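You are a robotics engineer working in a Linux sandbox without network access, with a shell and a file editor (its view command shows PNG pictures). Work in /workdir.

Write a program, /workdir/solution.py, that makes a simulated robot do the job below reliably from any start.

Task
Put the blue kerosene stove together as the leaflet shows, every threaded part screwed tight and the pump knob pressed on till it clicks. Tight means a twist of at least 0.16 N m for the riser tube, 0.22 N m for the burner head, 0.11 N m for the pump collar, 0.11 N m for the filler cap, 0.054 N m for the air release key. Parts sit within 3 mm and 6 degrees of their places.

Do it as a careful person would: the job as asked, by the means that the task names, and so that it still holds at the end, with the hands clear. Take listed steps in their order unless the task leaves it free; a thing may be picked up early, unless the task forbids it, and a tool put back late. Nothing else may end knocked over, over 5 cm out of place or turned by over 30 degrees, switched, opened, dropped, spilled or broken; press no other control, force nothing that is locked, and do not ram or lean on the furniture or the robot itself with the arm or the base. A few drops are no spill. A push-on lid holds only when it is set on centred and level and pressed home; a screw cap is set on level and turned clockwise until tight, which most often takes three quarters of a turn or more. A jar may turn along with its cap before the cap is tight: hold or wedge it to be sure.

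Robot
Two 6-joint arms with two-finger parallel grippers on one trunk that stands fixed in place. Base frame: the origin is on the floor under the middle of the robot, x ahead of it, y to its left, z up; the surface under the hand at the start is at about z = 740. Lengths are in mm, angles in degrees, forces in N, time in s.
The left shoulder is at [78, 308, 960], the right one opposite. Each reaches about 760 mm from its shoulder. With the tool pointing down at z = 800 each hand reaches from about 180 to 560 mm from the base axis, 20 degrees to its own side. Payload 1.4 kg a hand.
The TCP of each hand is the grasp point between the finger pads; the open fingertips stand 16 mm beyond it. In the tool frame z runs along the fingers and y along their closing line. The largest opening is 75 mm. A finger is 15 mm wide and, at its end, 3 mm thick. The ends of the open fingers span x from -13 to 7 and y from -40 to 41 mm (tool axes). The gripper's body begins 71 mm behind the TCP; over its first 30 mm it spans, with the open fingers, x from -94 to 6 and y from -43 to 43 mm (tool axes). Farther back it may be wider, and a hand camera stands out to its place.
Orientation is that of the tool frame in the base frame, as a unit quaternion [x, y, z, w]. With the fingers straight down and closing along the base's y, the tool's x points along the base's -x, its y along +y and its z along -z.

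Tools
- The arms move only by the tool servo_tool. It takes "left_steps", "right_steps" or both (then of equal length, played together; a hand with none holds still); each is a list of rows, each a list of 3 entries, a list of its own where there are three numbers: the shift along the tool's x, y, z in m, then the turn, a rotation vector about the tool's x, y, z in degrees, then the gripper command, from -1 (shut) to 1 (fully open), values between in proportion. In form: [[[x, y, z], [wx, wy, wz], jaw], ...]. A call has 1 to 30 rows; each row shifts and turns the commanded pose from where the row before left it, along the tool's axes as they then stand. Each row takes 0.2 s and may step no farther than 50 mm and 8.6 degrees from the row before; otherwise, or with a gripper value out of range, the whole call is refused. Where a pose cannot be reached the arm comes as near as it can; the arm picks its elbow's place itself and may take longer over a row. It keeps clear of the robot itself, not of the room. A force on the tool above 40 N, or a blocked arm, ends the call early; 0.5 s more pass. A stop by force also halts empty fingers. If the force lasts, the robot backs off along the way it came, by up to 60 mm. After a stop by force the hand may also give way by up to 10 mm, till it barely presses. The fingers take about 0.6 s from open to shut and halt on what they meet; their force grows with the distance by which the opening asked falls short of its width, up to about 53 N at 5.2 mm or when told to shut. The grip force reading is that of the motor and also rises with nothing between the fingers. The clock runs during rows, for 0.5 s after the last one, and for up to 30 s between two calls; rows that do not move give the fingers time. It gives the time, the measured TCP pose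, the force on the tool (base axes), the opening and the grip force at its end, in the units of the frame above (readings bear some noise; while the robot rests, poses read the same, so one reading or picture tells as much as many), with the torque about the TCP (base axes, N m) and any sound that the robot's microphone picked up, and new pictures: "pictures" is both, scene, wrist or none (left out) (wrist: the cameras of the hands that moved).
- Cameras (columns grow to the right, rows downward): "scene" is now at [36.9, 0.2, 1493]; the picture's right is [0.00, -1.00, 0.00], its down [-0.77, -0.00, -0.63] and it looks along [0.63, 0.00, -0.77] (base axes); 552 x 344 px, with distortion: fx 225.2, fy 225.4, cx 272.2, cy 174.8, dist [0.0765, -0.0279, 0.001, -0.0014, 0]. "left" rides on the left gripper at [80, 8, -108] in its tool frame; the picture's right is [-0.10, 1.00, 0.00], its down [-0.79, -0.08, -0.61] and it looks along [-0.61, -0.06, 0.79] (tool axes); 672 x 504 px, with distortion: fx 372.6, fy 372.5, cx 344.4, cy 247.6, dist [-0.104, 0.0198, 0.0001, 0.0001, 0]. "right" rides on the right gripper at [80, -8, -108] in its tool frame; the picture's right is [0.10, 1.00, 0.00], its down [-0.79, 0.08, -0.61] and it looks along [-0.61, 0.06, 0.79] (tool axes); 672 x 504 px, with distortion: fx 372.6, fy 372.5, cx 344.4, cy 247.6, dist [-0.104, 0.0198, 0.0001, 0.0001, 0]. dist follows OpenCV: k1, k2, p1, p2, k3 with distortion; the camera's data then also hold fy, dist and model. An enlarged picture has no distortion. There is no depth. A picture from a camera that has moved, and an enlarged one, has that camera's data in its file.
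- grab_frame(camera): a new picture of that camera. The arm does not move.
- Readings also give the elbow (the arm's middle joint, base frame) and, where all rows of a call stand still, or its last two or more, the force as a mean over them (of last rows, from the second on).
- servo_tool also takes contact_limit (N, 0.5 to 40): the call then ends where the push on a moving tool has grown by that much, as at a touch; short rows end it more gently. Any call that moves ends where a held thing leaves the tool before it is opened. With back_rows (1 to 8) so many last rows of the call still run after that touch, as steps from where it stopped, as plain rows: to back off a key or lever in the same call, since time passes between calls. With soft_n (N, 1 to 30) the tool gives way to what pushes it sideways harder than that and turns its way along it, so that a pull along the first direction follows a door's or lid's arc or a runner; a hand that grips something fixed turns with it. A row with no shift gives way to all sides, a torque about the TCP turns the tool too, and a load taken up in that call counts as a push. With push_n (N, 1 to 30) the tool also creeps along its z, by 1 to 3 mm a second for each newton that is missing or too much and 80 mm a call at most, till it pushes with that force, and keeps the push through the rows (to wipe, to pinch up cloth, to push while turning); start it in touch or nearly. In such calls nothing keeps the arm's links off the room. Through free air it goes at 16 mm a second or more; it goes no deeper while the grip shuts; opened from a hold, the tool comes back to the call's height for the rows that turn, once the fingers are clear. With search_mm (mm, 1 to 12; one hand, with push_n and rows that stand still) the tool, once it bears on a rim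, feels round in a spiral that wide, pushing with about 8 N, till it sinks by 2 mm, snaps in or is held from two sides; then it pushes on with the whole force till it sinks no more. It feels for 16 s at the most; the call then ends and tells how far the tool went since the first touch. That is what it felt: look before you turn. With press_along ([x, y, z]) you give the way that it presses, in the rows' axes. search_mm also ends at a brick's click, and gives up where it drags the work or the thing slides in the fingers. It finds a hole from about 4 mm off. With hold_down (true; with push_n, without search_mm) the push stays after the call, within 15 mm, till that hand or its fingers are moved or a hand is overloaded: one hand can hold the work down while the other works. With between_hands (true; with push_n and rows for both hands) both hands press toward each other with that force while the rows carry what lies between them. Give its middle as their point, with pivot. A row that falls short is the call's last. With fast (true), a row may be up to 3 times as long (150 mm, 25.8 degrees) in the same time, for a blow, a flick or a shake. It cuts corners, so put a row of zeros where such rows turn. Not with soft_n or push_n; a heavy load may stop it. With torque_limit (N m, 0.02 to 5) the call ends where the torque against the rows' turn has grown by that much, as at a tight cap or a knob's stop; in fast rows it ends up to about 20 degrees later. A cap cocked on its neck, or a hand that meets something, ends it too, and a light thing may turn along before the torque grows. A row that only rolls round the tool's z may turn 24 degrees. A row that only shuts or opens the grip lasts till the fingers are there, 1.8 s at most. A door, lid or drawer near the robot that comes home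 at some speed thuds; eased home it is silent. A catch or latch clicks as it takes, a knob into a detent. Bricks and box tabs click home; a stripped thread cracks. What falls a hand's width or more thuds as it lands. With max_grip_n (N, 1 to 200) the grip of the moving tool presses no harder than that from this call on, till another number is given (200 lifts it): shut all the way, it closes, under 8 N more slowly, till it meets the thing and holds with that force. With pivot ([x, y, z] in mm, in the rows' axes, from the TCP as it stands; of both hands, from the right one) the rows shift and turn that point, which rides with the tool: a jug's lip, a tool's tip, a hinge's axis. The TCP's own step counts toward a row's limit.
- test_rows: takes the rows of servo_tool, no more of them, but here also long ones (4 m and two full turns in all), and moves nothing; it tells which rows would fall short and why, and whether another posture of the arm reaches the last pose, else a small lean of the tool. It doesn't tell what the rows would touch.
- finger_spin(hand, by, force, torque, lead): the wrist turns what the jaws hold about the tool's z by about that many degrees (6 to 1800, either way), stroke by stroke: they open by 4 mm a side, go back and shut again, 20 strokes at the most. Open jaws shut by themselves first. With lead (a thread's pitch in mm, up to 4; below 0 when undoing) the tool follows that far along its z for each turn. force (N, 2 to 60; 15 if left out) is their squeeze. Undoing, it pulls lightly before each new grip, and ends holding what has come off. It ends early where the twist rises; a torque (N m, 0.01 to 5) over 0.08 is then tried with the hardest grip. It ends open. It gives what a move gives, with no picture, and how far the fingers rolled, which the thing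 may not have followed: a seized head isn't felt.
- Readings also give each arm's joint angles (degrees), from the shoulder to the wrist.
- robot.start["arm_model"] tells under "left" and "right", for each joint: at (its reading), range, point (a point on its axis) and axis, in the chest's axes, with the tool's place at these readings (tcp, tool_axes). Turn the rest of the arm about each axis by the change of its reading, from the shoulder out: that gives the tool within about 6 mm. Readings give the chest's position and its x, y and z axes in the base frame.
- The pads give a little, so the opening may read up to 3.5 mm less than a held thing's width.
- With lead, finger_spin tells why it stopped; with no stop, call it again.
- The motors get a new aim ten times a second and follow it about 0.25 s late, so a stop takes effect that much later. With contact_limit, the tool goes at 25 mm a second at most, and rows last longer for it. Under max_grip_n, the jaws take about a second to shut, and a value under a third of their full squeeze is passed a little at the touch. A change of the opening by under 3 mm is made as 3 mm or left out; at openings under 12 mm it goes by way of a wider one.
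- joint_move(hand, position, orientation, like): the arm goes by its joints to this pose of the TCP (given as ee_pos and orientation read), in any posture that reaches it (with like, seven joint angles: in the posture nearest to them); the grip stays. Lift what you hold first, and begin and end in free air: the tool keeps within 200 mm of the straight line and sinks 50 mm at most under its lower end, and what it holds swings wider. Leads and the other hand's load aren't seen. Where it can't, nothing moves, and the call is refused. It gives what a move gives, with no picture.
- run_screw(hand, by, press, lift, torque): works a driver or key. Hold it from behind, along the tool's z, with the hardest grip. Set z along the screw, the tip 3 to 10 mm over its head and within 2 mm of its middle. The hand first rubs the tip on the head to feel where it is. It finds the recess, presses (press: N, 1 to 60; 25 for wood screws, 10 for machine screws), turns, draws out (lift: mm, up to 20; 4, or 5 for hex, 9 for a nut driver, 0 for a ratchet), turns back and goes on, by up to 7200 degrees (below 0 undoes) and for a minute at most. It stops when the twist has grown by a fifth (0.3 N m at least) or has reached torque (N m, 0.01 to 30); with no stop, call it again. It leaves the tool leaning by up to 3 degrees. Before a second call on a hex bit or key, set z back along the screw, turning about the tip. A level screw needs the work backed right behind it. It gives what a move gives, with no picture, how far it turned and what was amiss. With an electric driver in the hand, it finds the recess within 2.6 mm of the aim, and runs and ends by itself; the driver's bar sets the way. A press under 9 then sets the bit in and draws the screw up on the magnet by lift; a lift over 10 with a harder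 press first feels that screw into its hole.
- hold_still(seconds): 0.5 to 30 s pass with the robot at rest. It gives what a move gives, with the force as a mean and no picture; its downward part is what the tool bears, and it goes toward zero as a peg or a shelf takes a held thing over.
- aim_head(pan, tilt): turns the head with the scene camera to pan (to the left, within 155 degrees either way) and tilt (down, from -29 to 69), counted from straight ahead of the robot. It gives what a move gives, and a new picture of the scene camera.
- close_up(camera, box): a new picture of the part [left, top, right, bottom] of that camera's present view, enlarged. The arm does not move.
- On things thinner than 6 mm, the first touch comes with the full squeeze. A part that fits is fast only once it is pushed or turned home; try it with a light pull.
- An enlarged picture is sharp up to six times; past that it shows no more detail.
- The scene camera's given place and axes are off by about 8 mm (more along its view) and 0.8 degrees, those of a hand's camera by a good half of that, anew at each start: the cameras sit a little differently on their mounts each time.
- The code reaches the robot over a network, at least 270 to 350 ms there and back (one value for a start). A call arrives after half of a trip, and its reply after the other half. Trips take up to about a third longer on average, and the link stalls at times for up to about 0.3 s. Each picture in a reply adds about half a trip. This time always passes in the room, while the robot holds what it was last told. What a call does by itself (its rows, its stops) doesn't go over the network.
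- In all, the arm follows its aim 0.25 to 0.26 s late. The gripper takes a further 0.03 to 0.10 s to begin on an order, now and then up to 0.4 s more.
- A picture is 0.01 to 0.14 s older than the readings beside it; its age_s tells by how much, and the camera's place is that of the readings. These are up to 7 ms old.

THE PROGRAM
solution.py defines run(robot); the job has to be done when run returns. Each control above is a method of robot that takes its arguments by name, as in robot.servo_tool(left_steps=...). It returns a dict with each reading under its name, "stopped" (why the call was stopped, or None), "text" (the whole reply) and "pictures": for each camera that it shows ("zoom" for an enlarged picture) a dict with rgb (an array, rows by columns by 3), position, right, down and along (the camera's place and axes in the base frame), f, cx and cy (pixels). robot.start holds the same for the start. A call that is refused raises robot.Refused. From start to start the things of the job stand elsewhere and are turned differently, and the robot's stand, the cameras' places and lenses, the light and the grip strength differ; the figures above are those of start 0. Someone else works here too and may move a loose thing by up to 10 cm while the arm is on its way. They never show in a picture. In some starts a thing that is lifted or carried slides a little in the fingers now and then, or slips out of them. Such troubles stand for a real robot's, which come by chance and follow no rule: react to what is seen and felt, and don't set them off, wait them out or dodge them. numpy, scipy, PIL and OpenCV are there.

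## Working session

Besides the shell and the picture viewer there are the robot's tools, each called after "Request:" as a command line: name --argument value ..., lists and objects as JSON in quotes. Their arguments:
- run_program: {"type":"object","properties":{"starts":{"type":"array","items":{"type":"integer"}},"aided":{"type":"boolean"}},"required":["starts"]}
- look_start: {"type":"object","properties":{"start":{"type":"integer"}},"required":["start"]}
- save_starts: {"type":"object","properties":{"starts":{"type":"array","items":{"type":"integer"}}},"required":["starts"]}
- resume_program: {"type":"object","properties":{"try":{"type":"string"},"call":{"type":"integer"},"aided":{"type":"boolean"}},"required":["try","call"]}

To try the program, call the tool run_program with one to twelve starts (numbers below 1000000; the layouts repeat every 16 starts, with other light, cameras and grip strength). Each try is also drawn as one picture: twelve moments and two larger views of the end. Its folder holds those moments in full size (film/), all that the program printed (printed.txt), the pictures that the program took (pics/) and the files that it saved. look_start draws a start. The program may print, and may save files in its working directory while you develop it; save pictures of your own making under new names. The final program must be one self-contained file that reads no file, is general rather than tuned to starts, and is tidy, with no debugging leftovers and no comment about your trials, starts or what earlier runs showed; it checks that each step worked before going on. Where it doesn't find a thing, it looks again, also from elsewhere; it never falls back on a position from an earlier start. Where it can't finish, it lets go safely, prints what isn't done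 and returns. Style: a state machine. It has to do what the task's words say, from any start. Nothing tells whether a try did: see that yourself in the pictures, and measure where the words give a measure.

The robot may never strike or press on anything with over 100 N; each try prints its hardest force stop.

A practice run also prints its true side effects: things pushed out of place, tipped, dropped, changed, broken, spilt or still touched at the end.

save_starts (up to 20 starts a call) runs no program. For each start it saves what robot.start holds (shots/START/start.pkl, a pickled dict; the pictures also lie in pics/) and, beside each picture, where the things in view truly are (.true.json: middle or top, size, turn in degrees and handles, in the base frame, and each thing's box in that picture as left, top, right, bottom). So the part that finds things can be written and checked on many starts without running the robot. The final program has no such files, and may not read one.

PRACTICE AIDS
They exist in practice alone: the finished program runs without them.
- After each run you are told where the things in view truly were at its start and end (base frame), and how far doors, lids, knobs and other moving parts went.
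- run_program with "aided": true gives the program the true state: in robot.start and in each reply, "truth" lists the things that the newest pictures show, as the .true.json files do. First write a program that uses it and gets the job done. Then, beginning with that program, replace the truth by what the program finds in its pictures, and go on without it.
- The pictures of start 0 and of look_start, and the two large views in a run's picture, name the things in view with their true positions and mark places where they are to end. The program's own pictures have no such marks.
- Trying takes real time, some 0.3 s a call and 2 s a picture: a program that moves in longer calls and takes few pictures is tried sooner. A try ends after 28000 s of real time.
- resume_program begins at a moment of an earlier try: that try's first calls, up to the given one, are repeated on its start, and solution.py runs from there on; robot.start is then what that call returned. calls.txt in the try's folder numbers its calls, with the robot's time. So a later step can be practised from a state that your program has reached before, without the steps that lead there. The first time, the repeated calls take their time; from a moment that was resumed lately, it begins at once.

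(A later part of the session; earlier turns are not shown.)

```bash
cd /workdir; cat src/i_plans.py src/j_skills.py
```

```text
from h_hand import *


# ---------------------------------------------------------------------------
# Choosing grasps, free spots and the tank's way
# ---------------------------------------------------------------------------

PITCHES = (0, 10, 20, 28, 35, 42, 48)
HOVER = 18.0


class Grasp:
    """A way to hold a thing: local is the tool's pose in the thing's frame."""

    def __init__(self, hand, thing, hold, width, pitch):
        self.hand, self.thing, self.width, self.pitch = hand, thing, width, pitch
        self.local = hold @ pose(rotation=tool_axes(0, pitch)) @ pose(-PINCH)
        self.jaw = min(width + 26, OPEN)
        self.back = max(50.0, thing.kind.height - hold[2, 3] + 32)

    @property
    def tool(self):
        return self.thing.frame @ self.local

    def before(self, distance):
        return self.tool @ pose(-distance * UP)

    @property
    def lifted(self):
        return shifted(self.tool, 42 * UP) if self.thing.carrier else self.before(self.back)


def grasps(hand, thing, pitches=PITCHES):
    """The ways in which the hand can take the thing from where it stands, the most natural first."""
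    posts, found = hand.bench.posts([thing]), []
    for hold, width in thing.kind.holds:
        for pitch in pitches:
            grasp = Grasp(hand, thing, hold, width, pitch)
            stops = (grasp.tool, grasp.before(grasp.back / 2), grasp.before(grasp.back), grasp.lifted)
            if all(hand.reaches(tool, 1) for tool in stops):
                gap = min(hand.gap(tool, hand.outline(grasp.jaw), posts) for tool in stops)
                if gap > 3:
                    roll = hand.joints_for(grasp.tool)[5]
                    found.append((abs(pitch) + 0.15 * abs(roll) + 3 * max(14 - gap, 0), grasp))
    return [grasp for _, grasp in sorted(found, key=lambda pair: pair[0])]


class Seat:
    """A part's place in the tank's frame. It meets its mate entry above there, and goes in if no more than slack
    off; it is free of everything at clear; torque makes it tight."""

    def __init__(self, kind, local, entry, slack=1.0, torque=0.0, clear=0.0):
        self.kind, self.local, self.entry, self.slack, self.torque = kind, local, entry, slack, torque
        self.clear = max(clear, entry)
        self.yaws = (0,) if kind is LEG else range(0, 360, 90 if kind is RING else 15)


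def placings(hand, frame, yaws, grip, width, heights, without):
    """Poses of a held part at frame, turned by one of yaws, that the hand can bring it to from heights above."""
    posts, outline, found = hand.bench.posts(without), hand.outline(width + 10), []
    for yaw in yaws:
        goal = frame @ flat_pose((0, 0, 0), yaw)
        tools = [shifted(goal, height * UP) @ inverse(grip) for height in heights]
        if all(hand.reaches(tool, 1) for tool in tools):
            gap = hand.gap(tools[0], outline, posts)
            if gap > -1:
                found.append((goal, hand.joints_for(tools[0])[5], gap))
    return found


def stroke_range(options):
    """Of the placings of a threaded part, the longest run of neighbouring rolls."""
    runs = []
    for option in sorted((option for option in options if option[2] > 4), key=lambda option: option[1]):
        if not runs or option[1] - runs[-1][-1][1] > 24:
            runs.append([])
        runs[-1].append(option)
    return max(runs, key=len, default=[])


def seatings(hand, part, seat, grip, width):
    """Poses in which the hand can bring a part to its seat, the best first."""
    frame = hand.bench.tank.frame @ seat.local
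    heights = (0 if seat.torque else 4, seat.clear + HOVER)
    options = placings(hand, frame, seat.yaws, grip, width, heights, [part])
    if seat.torque:
        run = stroke_range(options)
        return [goal for goal, _, _ in run] if len(run) > max(part.kind.period, 75) / 15 else []
    return [goal for goal, _, _ in sorted(options, key=lambda option: 0.1 * abs(option[1]) - min(option[2], 12))]


def grasp_for_seat(hands, part, seat):
    """A grasp in which a hand can take the part straight to its seat, or None."""
    for hand in sorted(hands, key=lambda hand: norm(part.place - hand.base)):
        useless = set()
        for grasp in grasps(hand, part, (0,) if seat.torque else PITCHES):
            sort = (grasp.pitch, round(yaw_of(grasp.local)) if part.kind is LEG else 0)
            if sort not in useless and seatings(hand, part, seat, inverse(grasp.local), grasp.width):
                return grasp
            useless.add(sort)


def free_spots(bench, part, taker, keep_off):
    """Places on the table where the taker could pick the part up from straight above, the best first."""
    posts = np.vstack([bench.posts([part]), keep_off])
    found = []
    for x in range(250, 520, 25):
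        for y in range(-550, 600, 25):
            spot = vec(x, y, TABLE)
            if 250 < norm((spot - taker.base)[:2]) < 440 and x - part.kind.radius > 225:
                gap = gap_between(np.r_[spot, part.kind.radius][None], posts)
                if gap > 30:
                    found.append((0.1 * norm(spot - part.place) - min(gap, 75), spot))
    return [spot for _, spot in sorted(found, key=lambda pair: pair[0])]


def relay_plan(hands, part, taker, keep_off=np.zeros((0, 4))):
    """A grasp and a pose on the table that bring the part within the taker's easy reach, or None."""
    spots = free_spots(taker.bench, part, taker, keep_off)
    for hand in sorted(hands, key=lambda hand: norm(part.place - hand.base)):
        for grasp in grasps(hand, part)[:3]:
            for spot in [spot for spot in spots if 240 < norm((spot - hand.base)[:2]) < 560][:12]:
                options = placings(hand, pose(spot), range(0, 360, 30), inverse(grasp.local), grasp.width + 10,
                                   (0, 40), [part])
                options = [option for option in options if option[2] > 8]
                if options:
                    return grasp, min(options, key=lambda option: abs(option[1]))[0]


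WORK_PLACES = [(332, 40, -92), (320, 52, -90), (338, 36, -102), (355, 18, -105), (345, 30, -115), (372, 0, -120)]
BASE_POSTS = TANK.posts[:4]


class Haul:
    """A way for the tank from where it stands to a work place, bowed to the side by bow."""

    def __init__(self, start, place, bow):
        self.start, self.bow = start @ pose(TANK.middle), bow
        self.twist = twist_between(self.start, standing(place) @ pose(TANK.middle))
        self.length = norm(self.twist[:3]) + abs(bow) + 2 * abs(self.twist[5])
        self.frames = [self.at(part) for part in np.linspace(0, 1, 9)]
        self.swept = np.vstack([np.c_[apply(frame, BASE_POSTS[:, :3]), BASE_POSTS[:, 3]] for frame in self.frames])
        self.grips, self.righting = {}, {}

    def at(self, part):
        aside = vec(0, self.bow * math.sin(math.pi * part), 0)
        return shifted(nudged(self.start, self.twist * part), aside) @ pose(-TANK.middle)

    def gap_to(self, thing):
        return gap_between(np.c_[self.swept[:, :2], np.full(len(self.swept), TABLE), self.swept[:, 3]], thing.posts)

    def choose_grip(self, hand, holds, pitches, posts, righting):
        """The most upright grip that the hand can keep all the way; righting, it ends upright."""
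        outline = hand.outline(45)
        for pitch in pitches:
            for hold in holds:
                local = hold @ pose(rotation=tool_axes(0, pitch)) @ pose(-PINCH)
                self.grips[hand], self.righting[hand] = local, pitch * righting
                tools = [self.tool(hand, local, part) for part in np.linspace(0, 1, 9)]
                tools.append(tools[0] @ pose(-45 * UP))
                if all(hand.reaches(tool, 2) and hand.gap(tool, outline, posts) > 10 for tool in tools):
                    return True
        return False

    def tool(self, hand, grip, part):
        return self.at(part) @ grip @ nudged(np.eye(4), vec(0, 0, 0, 0, part * self.righting[hand], 0), PINCH)


def haul_plan(bench, left, right):
    """The way that disturbs the least, with the loose parts that stand in it, or None."""
    rack = [thing for thing in bench.things if bench.rack in (thing, thing.carrier)]
    posts = np.vstack([TRUNK] + [thing.posts for thing in rack])
    options = []
    for rank, place in enumerate(WORK_PLACES):
        for bow in (0, 18, 36, -18, -36, -70, -105):
            haul = Haul(bench.tank.frame, place, bow)
            room = haul.gap_to(bench.rack)
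            in_way = [part for part in bench.loose if haul.gap_to(part) < 20]
            if room > 12:
                options.append((30 * len(in_way) + 8 * rank + 0.1 * abs(bow) + 3 * max(32 - room, 0), haul, in_way))
    socket = [SOCKETS[2] @ flat_pose(-12 * UP, yaw) for yaw in (180, 90)]
    natural = heading(apply(bench.tank.frame, BARREL) - right.base) - yaw_of(bench.tank.frame)
    barrel = [flat_pose(BARREL - 7 * UP, natural + yaw) for yaw in (0, -15, 15)]
    for _, haul, in_way in sorted(options, key=lambda option: option[0]):
        if (haul.choose_grip(left, socket, (0, 15, 25, 35, 45, 55), posts, True)
                and haul.choose_grip(right, barrel, (35, 45, 55), posts, False)):
            return haul, in_way
from i_plans import *


# ---------------------------------------------------------------------------
# Taking, putting down and hauling
# ---------------------------------------------------------------------------

class Lost(Trouble):
    """A thing is not where it was thought to be."""


def sight_before_grasp(grasp):
    """Go before the part and look at it; False if it has moved so far that the grasp must be chosen anew."""
    hand, part, planned = grasp.hand, grasp.thing, grasp.tool
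    bench = hand.bench
    hand.travel(grasp.before(grasp.back), grasp.jaw)
    view = hand.look()
    if part.carrier is bench.rack:
        found = bench.sight(bench.rack, [view], 6) or bench.find_rack([view], bench.rack.place) and bench.sight(bench.rack, [view])
    else:
        found = part in bench.refresh(view, part) and bench.sight(part, [view])
    if not found:
        raise Lost(f'the {part.kind.name} is not in sight')
    change = twist_between(planned, grasp.tool)
    DEV.say('before', hand.side, part.kind.name, grasp.pitch, hand.joints[5], change)  # dev
    return norm(change[:3]) < 20 and norm(change[3:]) < 15 and hand.reaches(grasp.tool)


def check_hold(hand, width):
    if not -4.5 < hand.width - width < 2.5:
        raise Lost(f'the fingers stand at {hand.width} mm instead of {width}')


def take(grasp):
    hand, part, lifted = grasp.hand, grasp.thing, grasp.lifted
    start = hand.frame @ inverse(grasp.tool)
    hand.follow(hand.line(grasp.before(grasp.back - 14), 8))
    hand.place_at(grasp.tool, PINCH, 2.0, 10)
    hand.shut()
    DEV.say('shut', hand.width, hand.miss(grasp.tool, PINCH))  # dev
    check_hold(hand, grasp.width)
    slip = twist_between(pose(PINCH), inverse(hand.frame) @ grasp.tool @ pose(PINCH)) * vec(1, 0, 1, 0, 1, 0)
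    lifted = shifted(hand.frame, lifted[:3, 3] - grasp.tool[:3, 3])
    part.local, part.carrier = nudged(inverse(grasp.local), slip, PINCH), hand
    hand.go(lifted, step=12)
    check_hold(hand, grasp.width)


def withdraw(hand, distance=50.0):
    """Back away from what stands between the open fingers."""
    ways = (shifted(hand.frame, distance * UP), hand.frame @ pose(-distance * UP))
    hand.go(next((tool for tool in ways if hand.reaches(tool)), ways[-1]), step=14)


def put_down(grasp, spot):
    hand, part = grasp.hand, grasp.thing
    hand.travel(shifted(spot, 35 * UP) @ inverse(part.local))
    check_hold(hand, grasp.width)
    hand.press(hand.line(shifted(spot, 8 * UP) @ inverse(part.local), 12)
               + hand.line(shifted(spot, -2 * UP) @ inverse(part.local), 4, start=shifted(spot, 8 * UP) @ inverse(part.local)), 1.0)
    part.set(standing([*part.place[:2], yaw_of(part.frame)]))
    hand.let_go(grasp.width + 20)
    withdraw(hand, grasp.back - 5)
    DEV.say('put', part.kind.name, part.place, DEV.truth(part.kind.name))  # dev


def play_together(orders_of, jaw=None):
    counts = np.max([hand.row_counts(orders) for hand, orders in orders_of.items()], 0)
    return play_rows({hand: hand.rows(orders, jaw, counts) for hand, orders in orders_of.items()})


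def grip_tank(bench, haul):
    list(haul.grips)[1].park()
    for hand, local in haul.grips.items():
        hand.travel(bench.tank.frame @ local @ pose(-45 * UP), 45)
        if not bench.sight_tank([hand.look()]) or norm(bench.tank.place - haul.at(0)[:3, 3]) > 15:
            raise Lost('the tank is not where it was')
        hand.place_at(bench.tank.frame @ local, PINCH, 2.5, 12)
    play_together({hand: [hand.order] * 2 for hand in haul.grips}, 0)
    DEV.say('tank grips', [hand.width for hand in haul.grips])  # dev


def drag_tank(bench, haul):
    """Slide the tank along its way with both hands, each pulling as hard as it must to keep up."""
    grips = {hand: inverse(haul.at(0)) @ hand.frame for hand in haul.grips}
    forces = {hand: vec(0, 0, 1 if hand.sign > 0 else 5) for hand in grips}

    def tool(hand, part):
        return shifted(haul.tool(hand, grips[hand], part), 2 * UP)
    done = 0.0
    for step in range(24):
        misses = {hand: hand.miss(tool(hand, done), PINCH) for hand in grips}
        worst = max(norm(miss) for miss in misses.values())
        if min(hand.width for hand in grips) < 8 or done == 1 and (worst < 12 or step > 18):
            break
        ahead = min(1.0, done + np.clip(60 - 2 * worst, 0, min(48, 12 + 12 * step)) / haul.length)
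        orders = {}
        for hand, force in forces.items():
            force += 0.7 * hand.force_for(misses[hand])
            force[:] = np.r_[force[:2] * min(1, 10 / (norm(force[:2]) + 1e-9)), np.clip(force[2], -2, 14)]
            path = [hand.joints_for(tool(hand, part)) for part in np.linspace(done, ahead, 5)[1:]]
            orders[hand] = [joints + hand.sag + hand.load_for(joints, force) for joints in path]
        going = play_together(orders)
        DEV.say('drag', float(ahead), list(forces.values()), list(misses.values()), DEV.truth('tank'))  # dev
        if not going:
            break
        done = ahead
    play_together({hand: np.linspace(hand.order, hand.joints_for(shifted(hand.frame, -2 * UP)) + hand.sag, 5)[1:]
                   for hand in grips})
    held = [hand.frame @ inverse(haul.tool(hand, grip, done)) @ haul.at(done) for hand, grip in grips.items() if hand.width > 8]
    bench.tank.loosen(10, 4, held[0] if held else None)


def release_tank(hands):
    play_together({hand: [hand.joints + hand.sag] * 3 for hand in hands}, 50)
    for hand in hands:
        withdraw(hand, 60)
```

```bash
cd /workdir; cat src/g_bench.py src/c_models.py
```

```text
from f_belief import *


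# ---------------------------------------------------------------------------
# The things on the table
# ---------------------------------------------------------------------------

LOOSE_KINDS = (HEAD, CUP, RISER, FILLER_CAP, COLLAR, KEY, INNER_CAP, OUTER_CAP, KNOB, RING)
FIRM_KINDS = (RISER, CUP, HEAD, FILLER_CAP, COLLAR)
HEAD_AIMS = ((0, 56), (-25, 50), (25, 50), (0, 66), (0, 42))
TRUNK = np.array([(0, y, 1500, 148) for y in (-50, 0, 50)], float)
TILES = [vec(x, y, TABLE + 20) for y in (-290, 340) for x in (380, 650)]


class Trouble(Exception):
    """A step did not work out."""


def zoomed(robot, camera, lens, at, magnify):
    half = vec(lens.width, lens.height) / magnify / 2
    middle = np.clip(lens.project(at), half, vec(lens.width, lens.height) - half)
    box = [int(round(edge)) for edge in np.r_[middle - half, middle + half]]
    return View(robot.close_up(camera=camera, box=box)['pictures']['zoom'])


class Tank(Thing):
    """The tank's place (x, y, yaw) is among the unknowns of the belief."""

    def __init__(self, belief, frame):
        self.kind, self.carrier, self.belief = TANK, None, belief
        self.loosen(15, 4, frame)

    def loosen(self, shift, turning, frame=None):
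        frame = self.frame if frame is None else frame
        self.unknowns = self.belief.add([*frame[:2, 3], yaw_of(frame)], [shift, shift, turning])

    @property
    def frame(self):
        return standing(self.belief.values[self.unknowns])


def standing(place):
    return flat_pose((place[0], place[1], TABLE), place[2])


class Bench:
    """The things on the table, as far as they are known."""

    def __init__(self, robot):
        self.robot, self.belief = robot, Belief()
        self.tank = self.rack = None
        self.parts, self.legs = {}, []
        self.scene_error = np.zeros(3)

    @property
    def things(self):
        return [thing for thing in (self.tank, self.rack, *self.legs, *self.parts.values()) if thing]

    @property
    def loose(self):
        return [thing for kind, thing in self.parts.items() if kind in LOOSE_KINDS and thing.carrier is None]

    def posts(self, without=()):
        return np.vstack([TRUNK] + [thing.posts for thing in self.things if thing not in without])

    def bodies(self, without=()):
        return [(thing.kind.shapes, thing.frame) for thing in self.things if thing not in without]

    def overview(self, aim):
        view = View(self.robot.aim_head(pan=aim[0], tilt=aim[1])['pictures']['scene'])
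        view.frame = shifted(view.told, -self.scene_error)
        DEV.view(view, self)  # dev
        return view

    def tile(self, wide, middle, across=720):
        magnify = wide.width * norm(middle - wide.eye) / (wide.focal[0] * across)
        view = zoomed(self.robot, 'scene', wide, middle, min(magnify, 6))
        view.frame = shifted(view.told, -self.scene_error)
        DEV.view(view, self)  # dev
        return view

    def find_tank(self, wide):
        matches = Search(wide, []).candidates(TANK)
        if matches and matches[0][0] > 0.3:
            frame = matches[0][1]
            view = self.tile(wide, apply(frame, TANK.middle), 520)
            fit = fit_body([view], TANK.shapes, frame, [10, 10, 0.1, 0.01, 0.01, 4], 18, TABLE)
            return standing([*fit.frame[:2, 3], yaw_of(fit.frame)]) if fit.support > 0.45 else None

    def find_rack(self, views, near=None):
        """Look for the rack with what stands in it."""
        contents = [thing for thing in self.legs if thing.carrier is self.rack]
        kind = loaded_rack([leg.local for leg in contents] if self.rack else RACK_LEGS)
        hidden = self.bodies([self.rack, *contents, self.parts.get(PLUNGER), *self.loose])
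        matches = [match for view in views for match in Search(view, view.gripper + hidden).candidates(kind, near, 220)]
        quality, frame = max(matches, key=lambda match: match[0], default=(0, None))
        if quality > GOOD_MATCH and self.rack:
            self.rack.set(frame)
        elif quality > GOOD_MATCH:
            self.rack = Thing(RACK, frame)
            self.legs = [Thing(LEG, local, self.rack) for local in RACK_LEGS]
            self.parts[PLUNGER] = Thing(PLUNGER, RACK_PLUNGER, self.rack)
        return quality > GOOD_MATCH

    def survey(self, aim):
        """Look over the whole table with the head's camera; returns the kinds of loose parts that it shows."""
        wide = self.overview(aim)
        if not self.tank:
            frame = self.find_tank(wide)
            if frame is None:
                return []
            self.tank = Tank(self.belief, frame)
        views = [self.tile(wide, middle) for middle in TILES]
        self.find_rack(views, self.rack and self.rack.place)
        searches = [Search(view, self.bodies(self.loose)) for view in views]
        offers = []
        for kind in LOOSE_KINDS:
            if kind not in self.parts or self.parts[kind].carrier is None:
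                matches = [match for search in searches for match in search.candidates(kind)]
                offers.append((kind, distinct(matches)))
        chosen = share_out(offers, wide.eye)[1]
        for kind, frame in chosen.items():
            self.parts.setdefault(kind, Thing(kind, frame)).set(frame)
        return list(chosen)

    def realign(self, before):
        """Carry the head camera's findings along with the tank, which it had seen at before."""
        error = before[:3, 3] - self.tank.place
        self.scene_error += error
        for thing in (self.rack, *self.loose):
            thing.set(shifted(thing.frame, -error))

    def refresh(self, view, wanted=None):
        """Bring the places of the loose parts in a hand's view up to date; returns those that it shows."""
        search = Search(view, view.gripper + self.bodies(self.loose))
        offers = []
        for thing in self.loose:
            kind, shows = thing.kind, search.shows(thing) and norm(thing.place - view.eye) < 480
            if shows or thing is wanted:
                matches = [search.closest(kind, thing.place, 22, yaw_of(thing.frame))] if shows else []
                if not shows or matches[0][0] < 0.75:
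                    matches += [(quality - 0.05, frame) for quality, frame in search.candidates(kind, thing.place)]
                offers.append((kind, distinct(matches)))
        unseen = [(apply(thing.frame, thing.kind.middle), thing.kind.radius)
                  for thing in self.loose if thing.kind not in dict(offers)]
        chosen = share_out(offers, view.eye, unseen)[1]
        DEV.say('refresh', [(k.name[-6:], round(float(m[0][0]), 2) if m else 0, round(norm(chosen[k][:3, 3] - self.parts[k].place)) if k in chosen else None) for k, m in offers])  # dev
        for kind, frame in chosen.items():
            self.parts[kind].set(frame)
        return [self.parts[kind] for kind in chosen]

    def sight(self, thing, views, shift=4.0, turning=5.0):
        """Fit a thing that stands on the table in views from one place, and learn from it about the arm."""
        view, frozen, middle = views[0], views[0].frame, pose(thing.kind.middle)
        upright = (LEG,) if thing is self.rack else FIRM_KINDS
        contents = [part for part in self.things if part.carrier is thing and part.kind in upright]
        shapes = thing.kind.shapes + [shape.moved(part.local) for part in contents for shape in part.kind.shapes]
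        unknowns = thing.unknowns if thing is self.tank else self.belief.add(
            [*thing.place[:2], yaw_of(thing.frame)], [50, 50, 20 if thing.kind.period else 0.01])

        def predict(values):
            return frozen @ inverse(view.place(values)) @ standing(values[unknowns]) @ middle
        index = np.r_[view.unknowns, unknowns]
        guess = predict(self.belief.values)
        if thing is self.tank:
            doubt = self.belief.doubt(predict, index)
            reach = max(2.5 * math.sqrt(np.trace(doubt[:3, :3])), 5)
        else:
            doubt = self.belief.doubt(predict, view.unknowns)
            doubt += np.diag(vec(shift, shift, 0, 0, 0, turning * bool(thing.kind.period)) ** 2)
            reach = 1.5 * shift
        others = view.gripper + self.bodies([thing, *contents])
        fit = fit_body(views, shapes, guess @ inverse(middle), 4 * doubt, reach, TABLE, others, guess[:3, 3])
        DEV.say('sight', thing.kind.name, round(reach, 1), twist_between(guess, fit.frame @ middle), round(fit.support, 2), fit.count)  # dev
        if fit.support > 0.5:
            self.belief.observe(predict, index, fit.frame @ middle, fit.information)
            if thing is not self.tank:
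                thing.set(standing(self.belief.values[unknowns]))
            return fit

    def sight_tank(self, views):
        """Fit the tank, searching the first view for it if it is not where it was."""
        fit = self.sight(self.tank, views)
        if not fit:
            matches = Search(views[0], views[0].gripper).candidates(TANK, self.tank.place, 300)
            if matches and matches[0][0] > 0.45:
                self.tank.loosen(10, 4, matches[0][1])
                fit = self.sight(self.tank, views)
        return fit
from b_vision import *


def finger_shapes(width):
    shapes = []
    for side in (1, -1):
        rings = [rectangle(x, sorted(side * (width / 2 + y) for y in across), z)
                 for z, x, across in ((15.5, (-7, 5.6), (0, 2.8)), (-2.7, (-21.6, 3.4), (0.1, 6.6)),
                                      (-45, (-58.8, 6.2), (2.5, 20.3)))]
        shapes += [Loft(rings[1], rings[0], GREY), Loft(rings[2], rings[1], GREY)]
    return shapes


def gripper_shapes(width):
    bases = [Loft(rectangle((-94, 7), sorted((side * (width / 2 + 2), side * (width / 2 + 28))), -62),
                  rectangle((-59, 7), sorted((side * (width / 2 + 2), side * (width / 2 + 21))), -45), GREY)
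             for side in (1, -1)]
    return finger_shapes(width) + bases + [block((-94, 8), (-width / 2 - 30, width / 2 + 30), (-110, -58), GREY)]


def hole(radius, at):
    return Lathe([(radius, 0), (radius, 0.02), (0, 0.02)], HOLE, at, rims=[1])


DRUM = vec(164.3, 0, 0)
NECK = vec(164.3, -30.2, 118.0)
BARREL = vec(164.3, 30.2, 122.0)
SOCKETS = [flat_pose(77.6 * toward(angle) + UP * 43.2, angle) for angle in (60, 180, 300)]


def tank_shapes():
    corner = math.degrees(math.acos((94 - 66.3) / DRUM[0]))
    outline = [94 * toward(a) for a in np.linspace(corner, 360 - corner, 50)]
    outline += [DRUM + 66.3 * toward(a) for a in np.linspace(-corner, corner, 34)]
    pipe = [3.95 * toward(a) for a in np.arange(22.5, 360, 45)]
    shapes = [prism(outline, 7, 9.4, BLUE, uprights=False),
              Lathe([(59.8, 9.4), (59.8, 103.4), (61.7, 103.4), (61.7, 104), (0, 104)], BLUE, DRUM, rims=[3]),
              Lathe([(13.6, 9.4), (13.6, 30.7), (2.8, 30.7), (2.8, 39), (0, 39)], BRASS, rims=[0, 1]),
              prism(pipe, 12.6, 105, BRASS, pose((0, 0, 20.6), turn([0, 90, 0]))),
              Lathe([(10.25, -14), (10.25, 0), (0, 0)], BRASS, NECK),
              hole(7.5, NECK),
              Lathe([(11.05, -18), (11.05, 0), (0, 0)], BRASS, BARREL),
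              hole(7.6, BARREL)]
    for socket in SOCKETS:
        shapes += [block((-8.37, 8.37), (-7.39, 7.39), (-33.8, 0), BLUE, socket),
                   block((-4.84, 4.84), (-3.84, 3.84), (0, 0.02), HOLE, socket)]
    return shapes


def hexagon(across, z):
    return [across / math.sqrt(3) * toward(angle) + UP * z for angle in range(30, 390, 60)]


def holds(point, width, yaws=range(0, 360, 15)):
    return [(flat_pose(point, yaw), width) for yaw in yaws]


class Kind:
    """A sort of part; period is the turn after which it looks the same.

    Its holds (frame, width) are places where the fingers can close on it, along the frame's y.
    Its posts (x, y, z, radius) are upright cylinders that stand for it in checks of clearance.
    """

    def __init__(self, name, shapes, radius, height, holds=(), period=0, posts=None, middle=None):
        self.name, self.shapes, self.radius, self.height = name, shapes, radius, height
        self.holds, self.period = holds, period
        self.posts = np.array(posts or [(0, 0, 0, radius), (0, 0, height, radius)], float)
        self.material = shapes[0].material
        self.middle = UP * height / 2 if middle is None else vec(*middle)
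        self.reach = max(norm(shape.middle - self.middle) + shape.reach for shape in shapes)


RISER = Kind('riser tube', [
    Lathe([(13.3, 0), (13.3, 6.1), (9, 10), (9, 18.8)], BRASS, rims=[0, 1]),
    Loft(hexagon(25.4, 18.8), hexagon(25.4, 37), BRASS), Loft(hexagon(25.4, 37), hexagon(20.8, 39.1), BRASS, False),
    Lathe([(10.1, 39.1), (10.1, 45.3), (3.9, 45.3), (3.9, 56.2), (3, 57), (0, 57)], BRASS, rims=[1, 2, 4])],
    14.7, 57, holds(26 * UP, 25.4, range(30, 390, 60)), 60, [(0, 0, 0, 14), (0, 0, 45, 14), (0, 0, 57, 4)])
CUP = Kind('priming cup', [
    Lathe([(4.1, 0), (21, 0), (25.1, 6.9), (25.1, 13), (23, 13), (19, 2), (4.1, 2), (4.1, 0)], BRASS,
          rims=[0, 2, 3, 4, 6])], 25.1, 13, holds(10.5 * UP, 50.2))
HEAD = Kind('burner head', [
    Lathe([(12, 0), (12, 24), (25.15, 33.6), (25.15, 40.3), (21.4, 40.3), (21.4, 32.7), (5.55, 32.7), (5.55, 45),
           (4.5, 46), (0, 46)], BRASS, rims=[2, 3, 4, 6, 8])], 25.15, 46, holds(35 * UP, 50.3),
    posts=[(0, 0, 0, 25), (0, 0, 40.3, 25), (0, 0, 46, 6)])
INNER_CAP = Kind('inner burner cap', [
    Lathe([(10.7, 16.3), (9.3, 18), (0, 18)], STEEL, rims=[0]), Lathe([(10.7, 0), (10.7, 16.3)], MIRROR, rims=[0])],
    10.7, 18, holds(14 * UP, 21.4))
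OUTER_CAP = Kind('outer burner cap', [
    Lathe([(20.7, 0), (20.7, 25.3), (19.4, 28), (0, 28)], BLACK, rims=[0, 1, 2])], 20.7, 28, holds(19 * UP, 41.4))
LEG = Kind('leg', [
    block((-4.9, 4.9), (-3.8, 3.8), (0, 154.5), BLACK), block((-31.6, -4.9), (-3.8, 3.8), (135, 144), BLACK)],
    6, 154.5, holds(135 * UP, 7.6, (0, 180)) + holds((-13.35, 0, 139.5), 36.5, (90, 270)), 360,
    [(0, 0, z, 6) for z in range(0, 150, 14)] + [(0, 0, 154.5, 6)] + [(x, 0, 144, 5.5) for x in (-10, -19, -28)])
RING = Kind('pot ring', [Lathe([(42.5, 0), (70, 0), (70, 4), (42.5, 4), (42.5, 0)], BLACK)]
            + [block((44, 68), (-3.5, 3.5), (4, 20), BLACK, flat_pose((0, 0, 0), angle)) for angle in range(0, 360, 90)],
            70, 20, [hold for a in range(0, 360, 90) for hold in holds(56 * toward(a) + 14 * UP, 24, (a - 90, a + 90))],
            90, [(*56 * toward(a)[:2], 4 if a % 90 else 20, 14) for a in range(0, 360, 10)])
FILLER_CAP = Kind('filler cap', [
    Lathe([(16.5, 0), (16.5, 16.8), (3, 16.8), (3, 23.3), (2, 24), (0, 24)], BRASS, rims=[0, 1, 4])],
    16.5, 24, holds(10.5 * UP, 33), posts=[(0, 0, 0, 16.5), (0, 0, 17, 16.5), (0, 0, 24, 3)])
KEY = Kind('air release key', [
    Lathe([(7.4, 0), (7.4, 9.5), (0, 9.5)], BRASS), block((-11.6, 11.6), (-2.1, 2.1), (10.3, 22), BRASS)],
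    12, 22, holds(19 * UP, 4.2, (0, 180)), 180)
PLUNGER = Kind('pump plunger', [
    Lathe([(2.9, 14), (2.9, 99), (0, 99)], MIRROR, rims=[1]), Lathe([(7.1, 0), (7.1, 14), (0, 14)], DARK_WOOD)],
    7.4, 99, holds(86 * UP, 5.8),
    posts=[(0, 0, 0, 7.4), (0, 0, 14, 7.4)] + [(0, 0, z, 3) for z in range(19, 100, 10)])
COLLAR = Kind('pump collar', [
    Lathe([(16, 0), (16, 14.5), (15.6, 15), (0, 15)], BRASS, rims=[0, 1]), hole(3.65, (0, 0, 15))],
    16, 15, holds(10.5 * UP, 32))
KNOB = Kind('pump knob', [
    Lathe([(5.1, 0), (12.9, 7.7), (12.9, 20), (11.3, 22), (0, 22)], RED, rims=[0, 1, 2, 3])],
    12.9, 22, holds(14 * UP, 25.8))
RACK = Kind('rack', [
    block((-100, 100), (-29.7, 54.5), (0, 8.1), DARK_WOOD), block((-100, 100), (-15.8, 16), (8.1, 37.3), DARK_WOOD),
    hole(7.75, (75, 0, 37.3))], 110, 37.3, period=360,
    posts=[(x, 0, 37.3, 20) for x in range(-88, 89, 22)] + [(x, y, 8.1, 26) for x in range(-80, 81, 32) for y in (-8, 33)])
RACK_LEGS = [flat_pose((x, 0, 9), -90) for x in (25, -25, -75)]
RACK_PLUNGER = pose((75, 0, 10))
TANK = Kind('tank', tank_shapes(), 165, 122, period=360, middle=(70, 0, 40), posts=[
    (0, 0, 9.4, 94), (82, 0, 9.4, 80), (*DRUM[:2], 9.4, 66.3), (*DRUM[:2], 104, 61.7), (*NECK, 10.3), (*BARREL, 11),
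    (0, 0, 30.7, 13.6), (0, 0, 39, 4)] + [(*socket[:3, 3], 10) for socket in SOCKETS]
    + [(x, 0, 24.6, 6) for x in range(20, 105, 10)])


def loaded_rack(legs):
    shapes = RACK.shapes + [shape.moved(frame) for frame in legs for shape in LEG.shapes]
    return Kind('rack', shapes, 110, 100 if legs else 37, period=360)


class Thing:
    """A part and where it is thought to be: on the table, or at local in what carries it."""

    def __init__(self, kind, local, carrier=None):
        self.kind, self.local, self.carrier = kind, local, carrier

    @property
    def frame(self):
        return self.local if self.carrier is None else self.carrier.frame @ self.local

    @property
    def place(self):
        return self.frame[:3, 3]

    @property
    def posts(self):
        frame = self.frame
        posts = np.c_[apply(frame, self.kind.posts[:, :3]), self.kind.posts[:, 3]]
        posts[:, 2] += posts[:, 3] * math.sin(math.radians(lean_of(frame)))
        return posts

    def set(self, frame, carrier=None):
        self.local, self.carrier = frame if carrier is None else inverse(carrier.frame) @ frame, carrier


@lru_cache(maxsize=None)
def hull_points(width):
    """Points on the outside of the gripper and its camera, about 10 mm apart where they may come near things."""
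    points = []
    for z in np.r_[15.5, 8, np.arange(-2.7, -57, -9)]:
        back = np.interp(-z, [-15.5, 2.7, 45, 57], [-7, -21.6, -58.8, -75])
        outer = np.interp(-z, [-15.5, 2.7, 45, 57], [2.8, 6.6, 20.3, 26])
        for x in np.linspace(back, 5.6, int((5.6 - back) / 10) + 2):
            points += [(x, side * (width / 2 + y), z) for side in (1, -1) for y in (0, outer)]
    across = max(width / 2 + 29, 46)
    points += [(x, y, -60) for x in np.linspace(-94, 7, 8) for y in np.linspace(-across, across, 9)]
    points += [(x, y, z) for x in (-94, -44, 7) for y in (-44, 0, 44) for z in (-85, -110, -140, -175)]
    points += [(x, y, z) for x in (40, 62, 80, 98) for y in (-24, 0, 24) for z in (-90, -125)]
    return np.array(points)


def gap_between(points, posts):
    """The least distance from points (x, y, z, radius) to posts; below zero where they overlap."""
    if not len(posts):
        return 1e3
    side = np.hypot(points[:, None, 0] - posts[:, 0], points[:, None, 1] - posts[:, 1]) - posts[:, 3] - points[:, 3:]
    over = points[:, None, 2] - posts[:, 2]
    return float((np.hypot(np.maximum(side, 0), np.maximum(over, 0)) + np.minimum(np.maximum(side, over), 0)).min())
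```

```bash
cd /workdir; cat lg.sh devtap.py devlog.py; for s in 208 210 211 212 213 215 216 217 218 220 221 223; do echo "== $s"; grep -A14 Traceback runs/017_start$s/dev.txt | tail -7 | cut -c1-170; done
```

```text
#!/bin/bash
# lg.sh RUN_startN [exclude-regex]
cut -c1-220 /workdir/runs/$1/dev.txt | grep -v "${2:-refresh\|sight \|drag\|in hand\|place_at\|turn }" | sed 's/ c[0-9]* / /; s/((T /(T/;  s/ hand out of reach, approached as far as the arm can//; s/REPLY servo_tool//; s/ \.00/ 0/g; s/-\.00/0/g; s/\.0 / /g'
"development taps; every use in src ends with '# dev'"
import os, numpy as np
np.set_printoptions(precision=1,suppress=True,linewidth=200)
def fmt(a):
    if isinstance(a,np.ndarray): return '['+' '.join(fmt(x) for x in a)+']'
    if isinstance(a,(float,np.floating)): return (f'{a:.2f}' if abs(a)<1 else f'{a:.1f}').replace('0.','.',1 if abs(a)<1 else 0)
    if isinstance(a,(list,tuple)): return '('+' '.join(fmt(x) for x in a)+')'
    return str(a)
class Dev:
    robot=None; f=None; start=0
    def begin(s,robot):
        from devlog import Log
        s.robot=Log(robot); s.robot.say=s.say; s.f=open('dev.txt','w'); s.start=int(os.getcwd().split('start')[-1].split('_')[0]); return s.robot
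    def say(s,*a):
        if s.f: s.f.write(f"{s.robot.last.get('time_s',0):.0f}s c{s.robot.calls} p{s.robot._n} "+' '.join(fmt(x) for x in a)+'\n'); s.f.flush()
        else: print(*(fmt(x) for x in a))
    def view(s,v,bench,hand=None):
        if s.robot: s.robot.note('view',frame=v.frame,tool=hand and v.tool,width=hand and hand.width,side=hand and hand.side,things=[(t.kind.name,t.frame) for t in bench.things])
    def truth(s,name,near=None):
        "true (x, y, foot z, top z, yaw, tilt) in the true tank's frame"
        T={}
        for t in s.robot.last.get('truth',()): T.setdefault(t['name'],[]).append(t)
        s.tank=T.get('stove tank',[getattr(s,'tank',None)])[0]
        L=T.get({'leg':'stove leg','tank':'stove tank'}.get(name,name))
        if not L or not s.tank: return '-'
        a=np.radians(s.tank['yaw']); R=np.array([[np.cos(a),np.sin(a)],[-np.sin(a),np.cos(a)]])
        if name=='tank': return 'T',np.array(s.tank['centre'][:2])-68.3*R[0],s.tank['yaw'],s.tank['tilt']
        L=[('T',R@(np.array(t['centre'][:2])-s.tank['centre'][:2])+[68.3,0],t['foot_top_z'][0]-740,t['foot_top_z'][1]-740,(t['yaw']-s.tank['yaw']+180)%360-180,t['tilt']) for t in L]
        return L if near is None else min(L,key=lambda t:np.linalg.norm(t[1]-near))
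DEV=Dev()
import pickle, os, cv2, time
import re
KNOWN=re.compile(r'(text|time_s|(left|right)(_ee_pos|_orientation|_wrist_|_grip_|_joint angles|_elbow|_mean force| joints allow)|chest |head pan|truth|arm_model|pictures|real|taken|stops so far|[0-9.]+ times;)')
class Cut(BaseException): pass
class Log:
    say=None; limit=1200
    """wraps robot; appends (name,args,reply without rgb) to log.pkl; own copies of the pictures in p/"""
    def __init__(s,robot):
        s._r=robot; s.start=robot.start; s.Refused=robot.Refused; s._f=open('log.pkl','ab'); s._n=0; s.calls=0; s.last=dict(robot.start)
        os.makedirs('p',exist_ok=True); s._rec('start',{},robot.start)
    def _rec(s,name,k,r):
        d={a:b for a,b in r.items() if a!='pictures'}; d['pictures']={}
        for c,p in (r.get('pictures') or {}).items():
            s._n+=1; p['n']=s._n
            p['file']=os.path.abspath(f'p/{s._n:03d}_{k.get("camera",c)[0]}{"z" if c=="zoom" else ""}.png')
            cv2.imwrite(p['file'],p['rgb'][:,:,::-1],[cv2.IMWRITE_PNG_COMPRESSION,1])
            d['pictures'][c]={a:b for a,b in p.items() if a!='rgb'}
        d['call']=s.calls
        pickle.dump((name,k,d),s._f); s._f.flush()
    def note(s,tag,**k):
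        pickle.dump(('note:'+tag,k,{'call':s.calls}),s._f); s._f.flush()
    def __getattr__(s,name):
        f=getattr(s._r,name)
        def g(**k):
            s.calls+=1
            if s.last.get('time_s',0)>s.limit or s.calls>1500: raise Cut()
            t=time.time(); r=f(**k); r['real']=time.time()-t; s._rec(name,k,r); s.last.update({a:b for a,b in r.items() if a in('time_s','truth')})
            odd={a:b for a,b in r.items() if not KNOWN.match(a) and b is not None}
            if odd and s.say: s.say('REPLY',name,odd)
            return r
        return g
def rundir(run):
    import glob
    return glob.glob(f'/workdir/runs/{int(run):03d}_*')[0]
def load(run):
    import glob, json
    d=rundir(run); out=[]
    with open(d+'/log.pkl','rb') as f:
        while True:
            try: e=pickle.load(f)
            except EOFError: break
            for c,p in e[2].get('pictures',{}).items():
                if 'file' not in p:
                    for j in glob.glob(f'{d}/pics/*_{c}.json'):
                        m=json.load(open(j))
                        if m['position']==list(p['position']) and m['cx']==p['cx'] and m['cy']==p['cy']: p['file']=j[:-4]+'png'
            out.append(e)
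    return out
def rgb(p):
    if 'rgb' not in p: p['rgb']=cv2.imread(p['file'])[:,:,::-1].copy()
    return p
== 208
== 210
== 211
== 212
== 213
== 215
== 216
== 217
== 218
== 220
== 221
    f=Fitting(ask(job,seat),seat); hand=f.hand; f.hover()
              ~~~^^^^^^^^^^
  File "solution.py", line 2048, in ask
    if not grasp: job.relay(parts[0],job.left if seat.kind is RING else job.right); continue
                            ~~~~~^^^
IndexError: list index out of range

== 223
```

```bash
cd /workdir; grep -c IndexError runs/017_start*/dev.txt; X="refresh\|sight \|drag\|in hand\|place_at\|wrist\|poised\| out \|anchored"; ./lg.sh 017_start208 "$X" | sed -n '/===== priming/,$p' | grep -v "landed\|stirred\| peck " | cut -c1-150 | tail -62
```

```text
runs/017_start208/dev.txt:0
runs/017_start210/dev.txt:0
runs/017_start211/dev.txt:0
runs/017_start212/dev.txt:0
runs/017_start213/dev.txt:0
runs/017_start215/dev.txt:0
runs/017_start216/dev.txt:0
runs/017_start217/dev.txt:0
runs/017_start218/dev.txt:0
runs/017_start220/dev.txt:0
runs/017_start221/dev.txt:6
runs/017_start223/dev.txt:0
397s p36 ===== priming cup
407s p37 before right priming cup 0 -20.5 [6.2 73.7 0 0 0 0]
415s p38 before right priming cup 0 -12.1 [1.7 -3.9 0 0 0 0]
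422s p38 shut 48.1 [2.2 -.94 -1.7]
428s p40 measured [-4 .87 27.1] .26 48.1 (T [.45 -4.6] 104 117 34 0)
446s p42 measured [.23 -.66 10.5] .45 48.1 (T [1.2 -.51] 87 100 33 1)
475s p44 measured [.60 1.4 4.4] 1.1 48.1 (T [-.81 .38] 80 95 33 1)
492s p44 RESULT capture priming cup [-.97 .52] False
506s p44 RESULT capture priming cup [1.4 -.75] True
522s p44 RESULT capture priming cup [-.52 -.97] True
526s p44  feel from [1.1 .70 17.3] .22 47.8 (T [1.1 2.5] 94 107 33 1)
546s p44  {'the right tool went since the first touch': [-0.1, -0.1, 0.0]}
546s p44  FELT [2.1 .71 9.4] 2.1 47.8 (T [1.1 1.5] 86 101 33 2)
548s p44 RESULT feel priming cup [.00 0] False
552s p44  feel from [-.31 2.5 16.0] .30 47.8 (T [.18 .44] 92 106 34 1)
573s p44  {'the right tool went since the first touch': [-0.1, 0.0, -0.3]}
573s p44  FELT [.66 2.4 -2.9] 2.9 47.8 (T [.18 .44] 75 88 34 0)
574s p44 RESULT feel priming cup [-2.3 .86] True
576s p46 measured [.00 -.33 15.6] .30 47.8 (T [1.2 -.51] 92 106 34 1)
591s p48 measured [-.78 -.54 10.3] .41 47.8 (T [2.3 -1.5] 87 100 35 1)
623s p48 lower 0 2 [-.90 .64 .48] .49 47.8 (T [.18 .44] 76 90 35 1)
629s p50 SITS priming cup [-.35 .20 -.54 -.18 .46 .93] .82 (T [.18 .44] 75 88 35 0)
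629s p50 ===== burner head
635s p51 before right burner head 0 -3.9 [2.8 -.86 0 0 0 0]
645s p51 shut 48.1 [-.17 -.65 -.91]
652s p53 measured [-4.6 -1.9 25.3] .94 48.1 (T [2.4 -3.5] 102 150 -180 2)
669s p55 measured [1.4 -1.3 4.9] 2.8 48.1 (T [1.1 1.5] 87 133 179 1)
674s p55 lower 0 2 [2.3 -2.5 4.5] 1.2 48.1 (T [1.1 2.5] 86 134 179 2)
677s p55  stir [2.7 -1.9 4.4] 1.1 48.1 (T [1.1 2.5] 86 134 179 2)
677s p57 measured [1.8 -1.1 5.2] 1.4 48.1 (T [1.1 2.5] 86 134 179 2)
683s p57  stroke 0 4.9 tw -0.00 grip 10.1 [2.1 -.79 2.5] .78 48.3 (T [.24 -.56] 82 129 -29 0)
691s p57  stroke 1 4.2 tw 0.03 grip 10.3 [-1.5 3.4 9.1] .58 48.3 (T [.24 -.56] 82 128 121 0)
700s p57  stroke 2 7.3 tw 0.06 grip 10.8 [-1.5 4.1 13.5] .67 48.3 (T [.18 .44] 81 127 -88 0)
708s p57  {'stopped': 'stopped in row 20 (right hand): the held thing left the tool; the commanded pose is now the measured one', 'stopped in row 20 (
709s p57  stroke 3 11.7 tw 27.26 grip 6.2 [1.1 -1 16.5] 1 11.6 (T [.24 -.56] 81 127 -87 0)
720s p57 CUT
```

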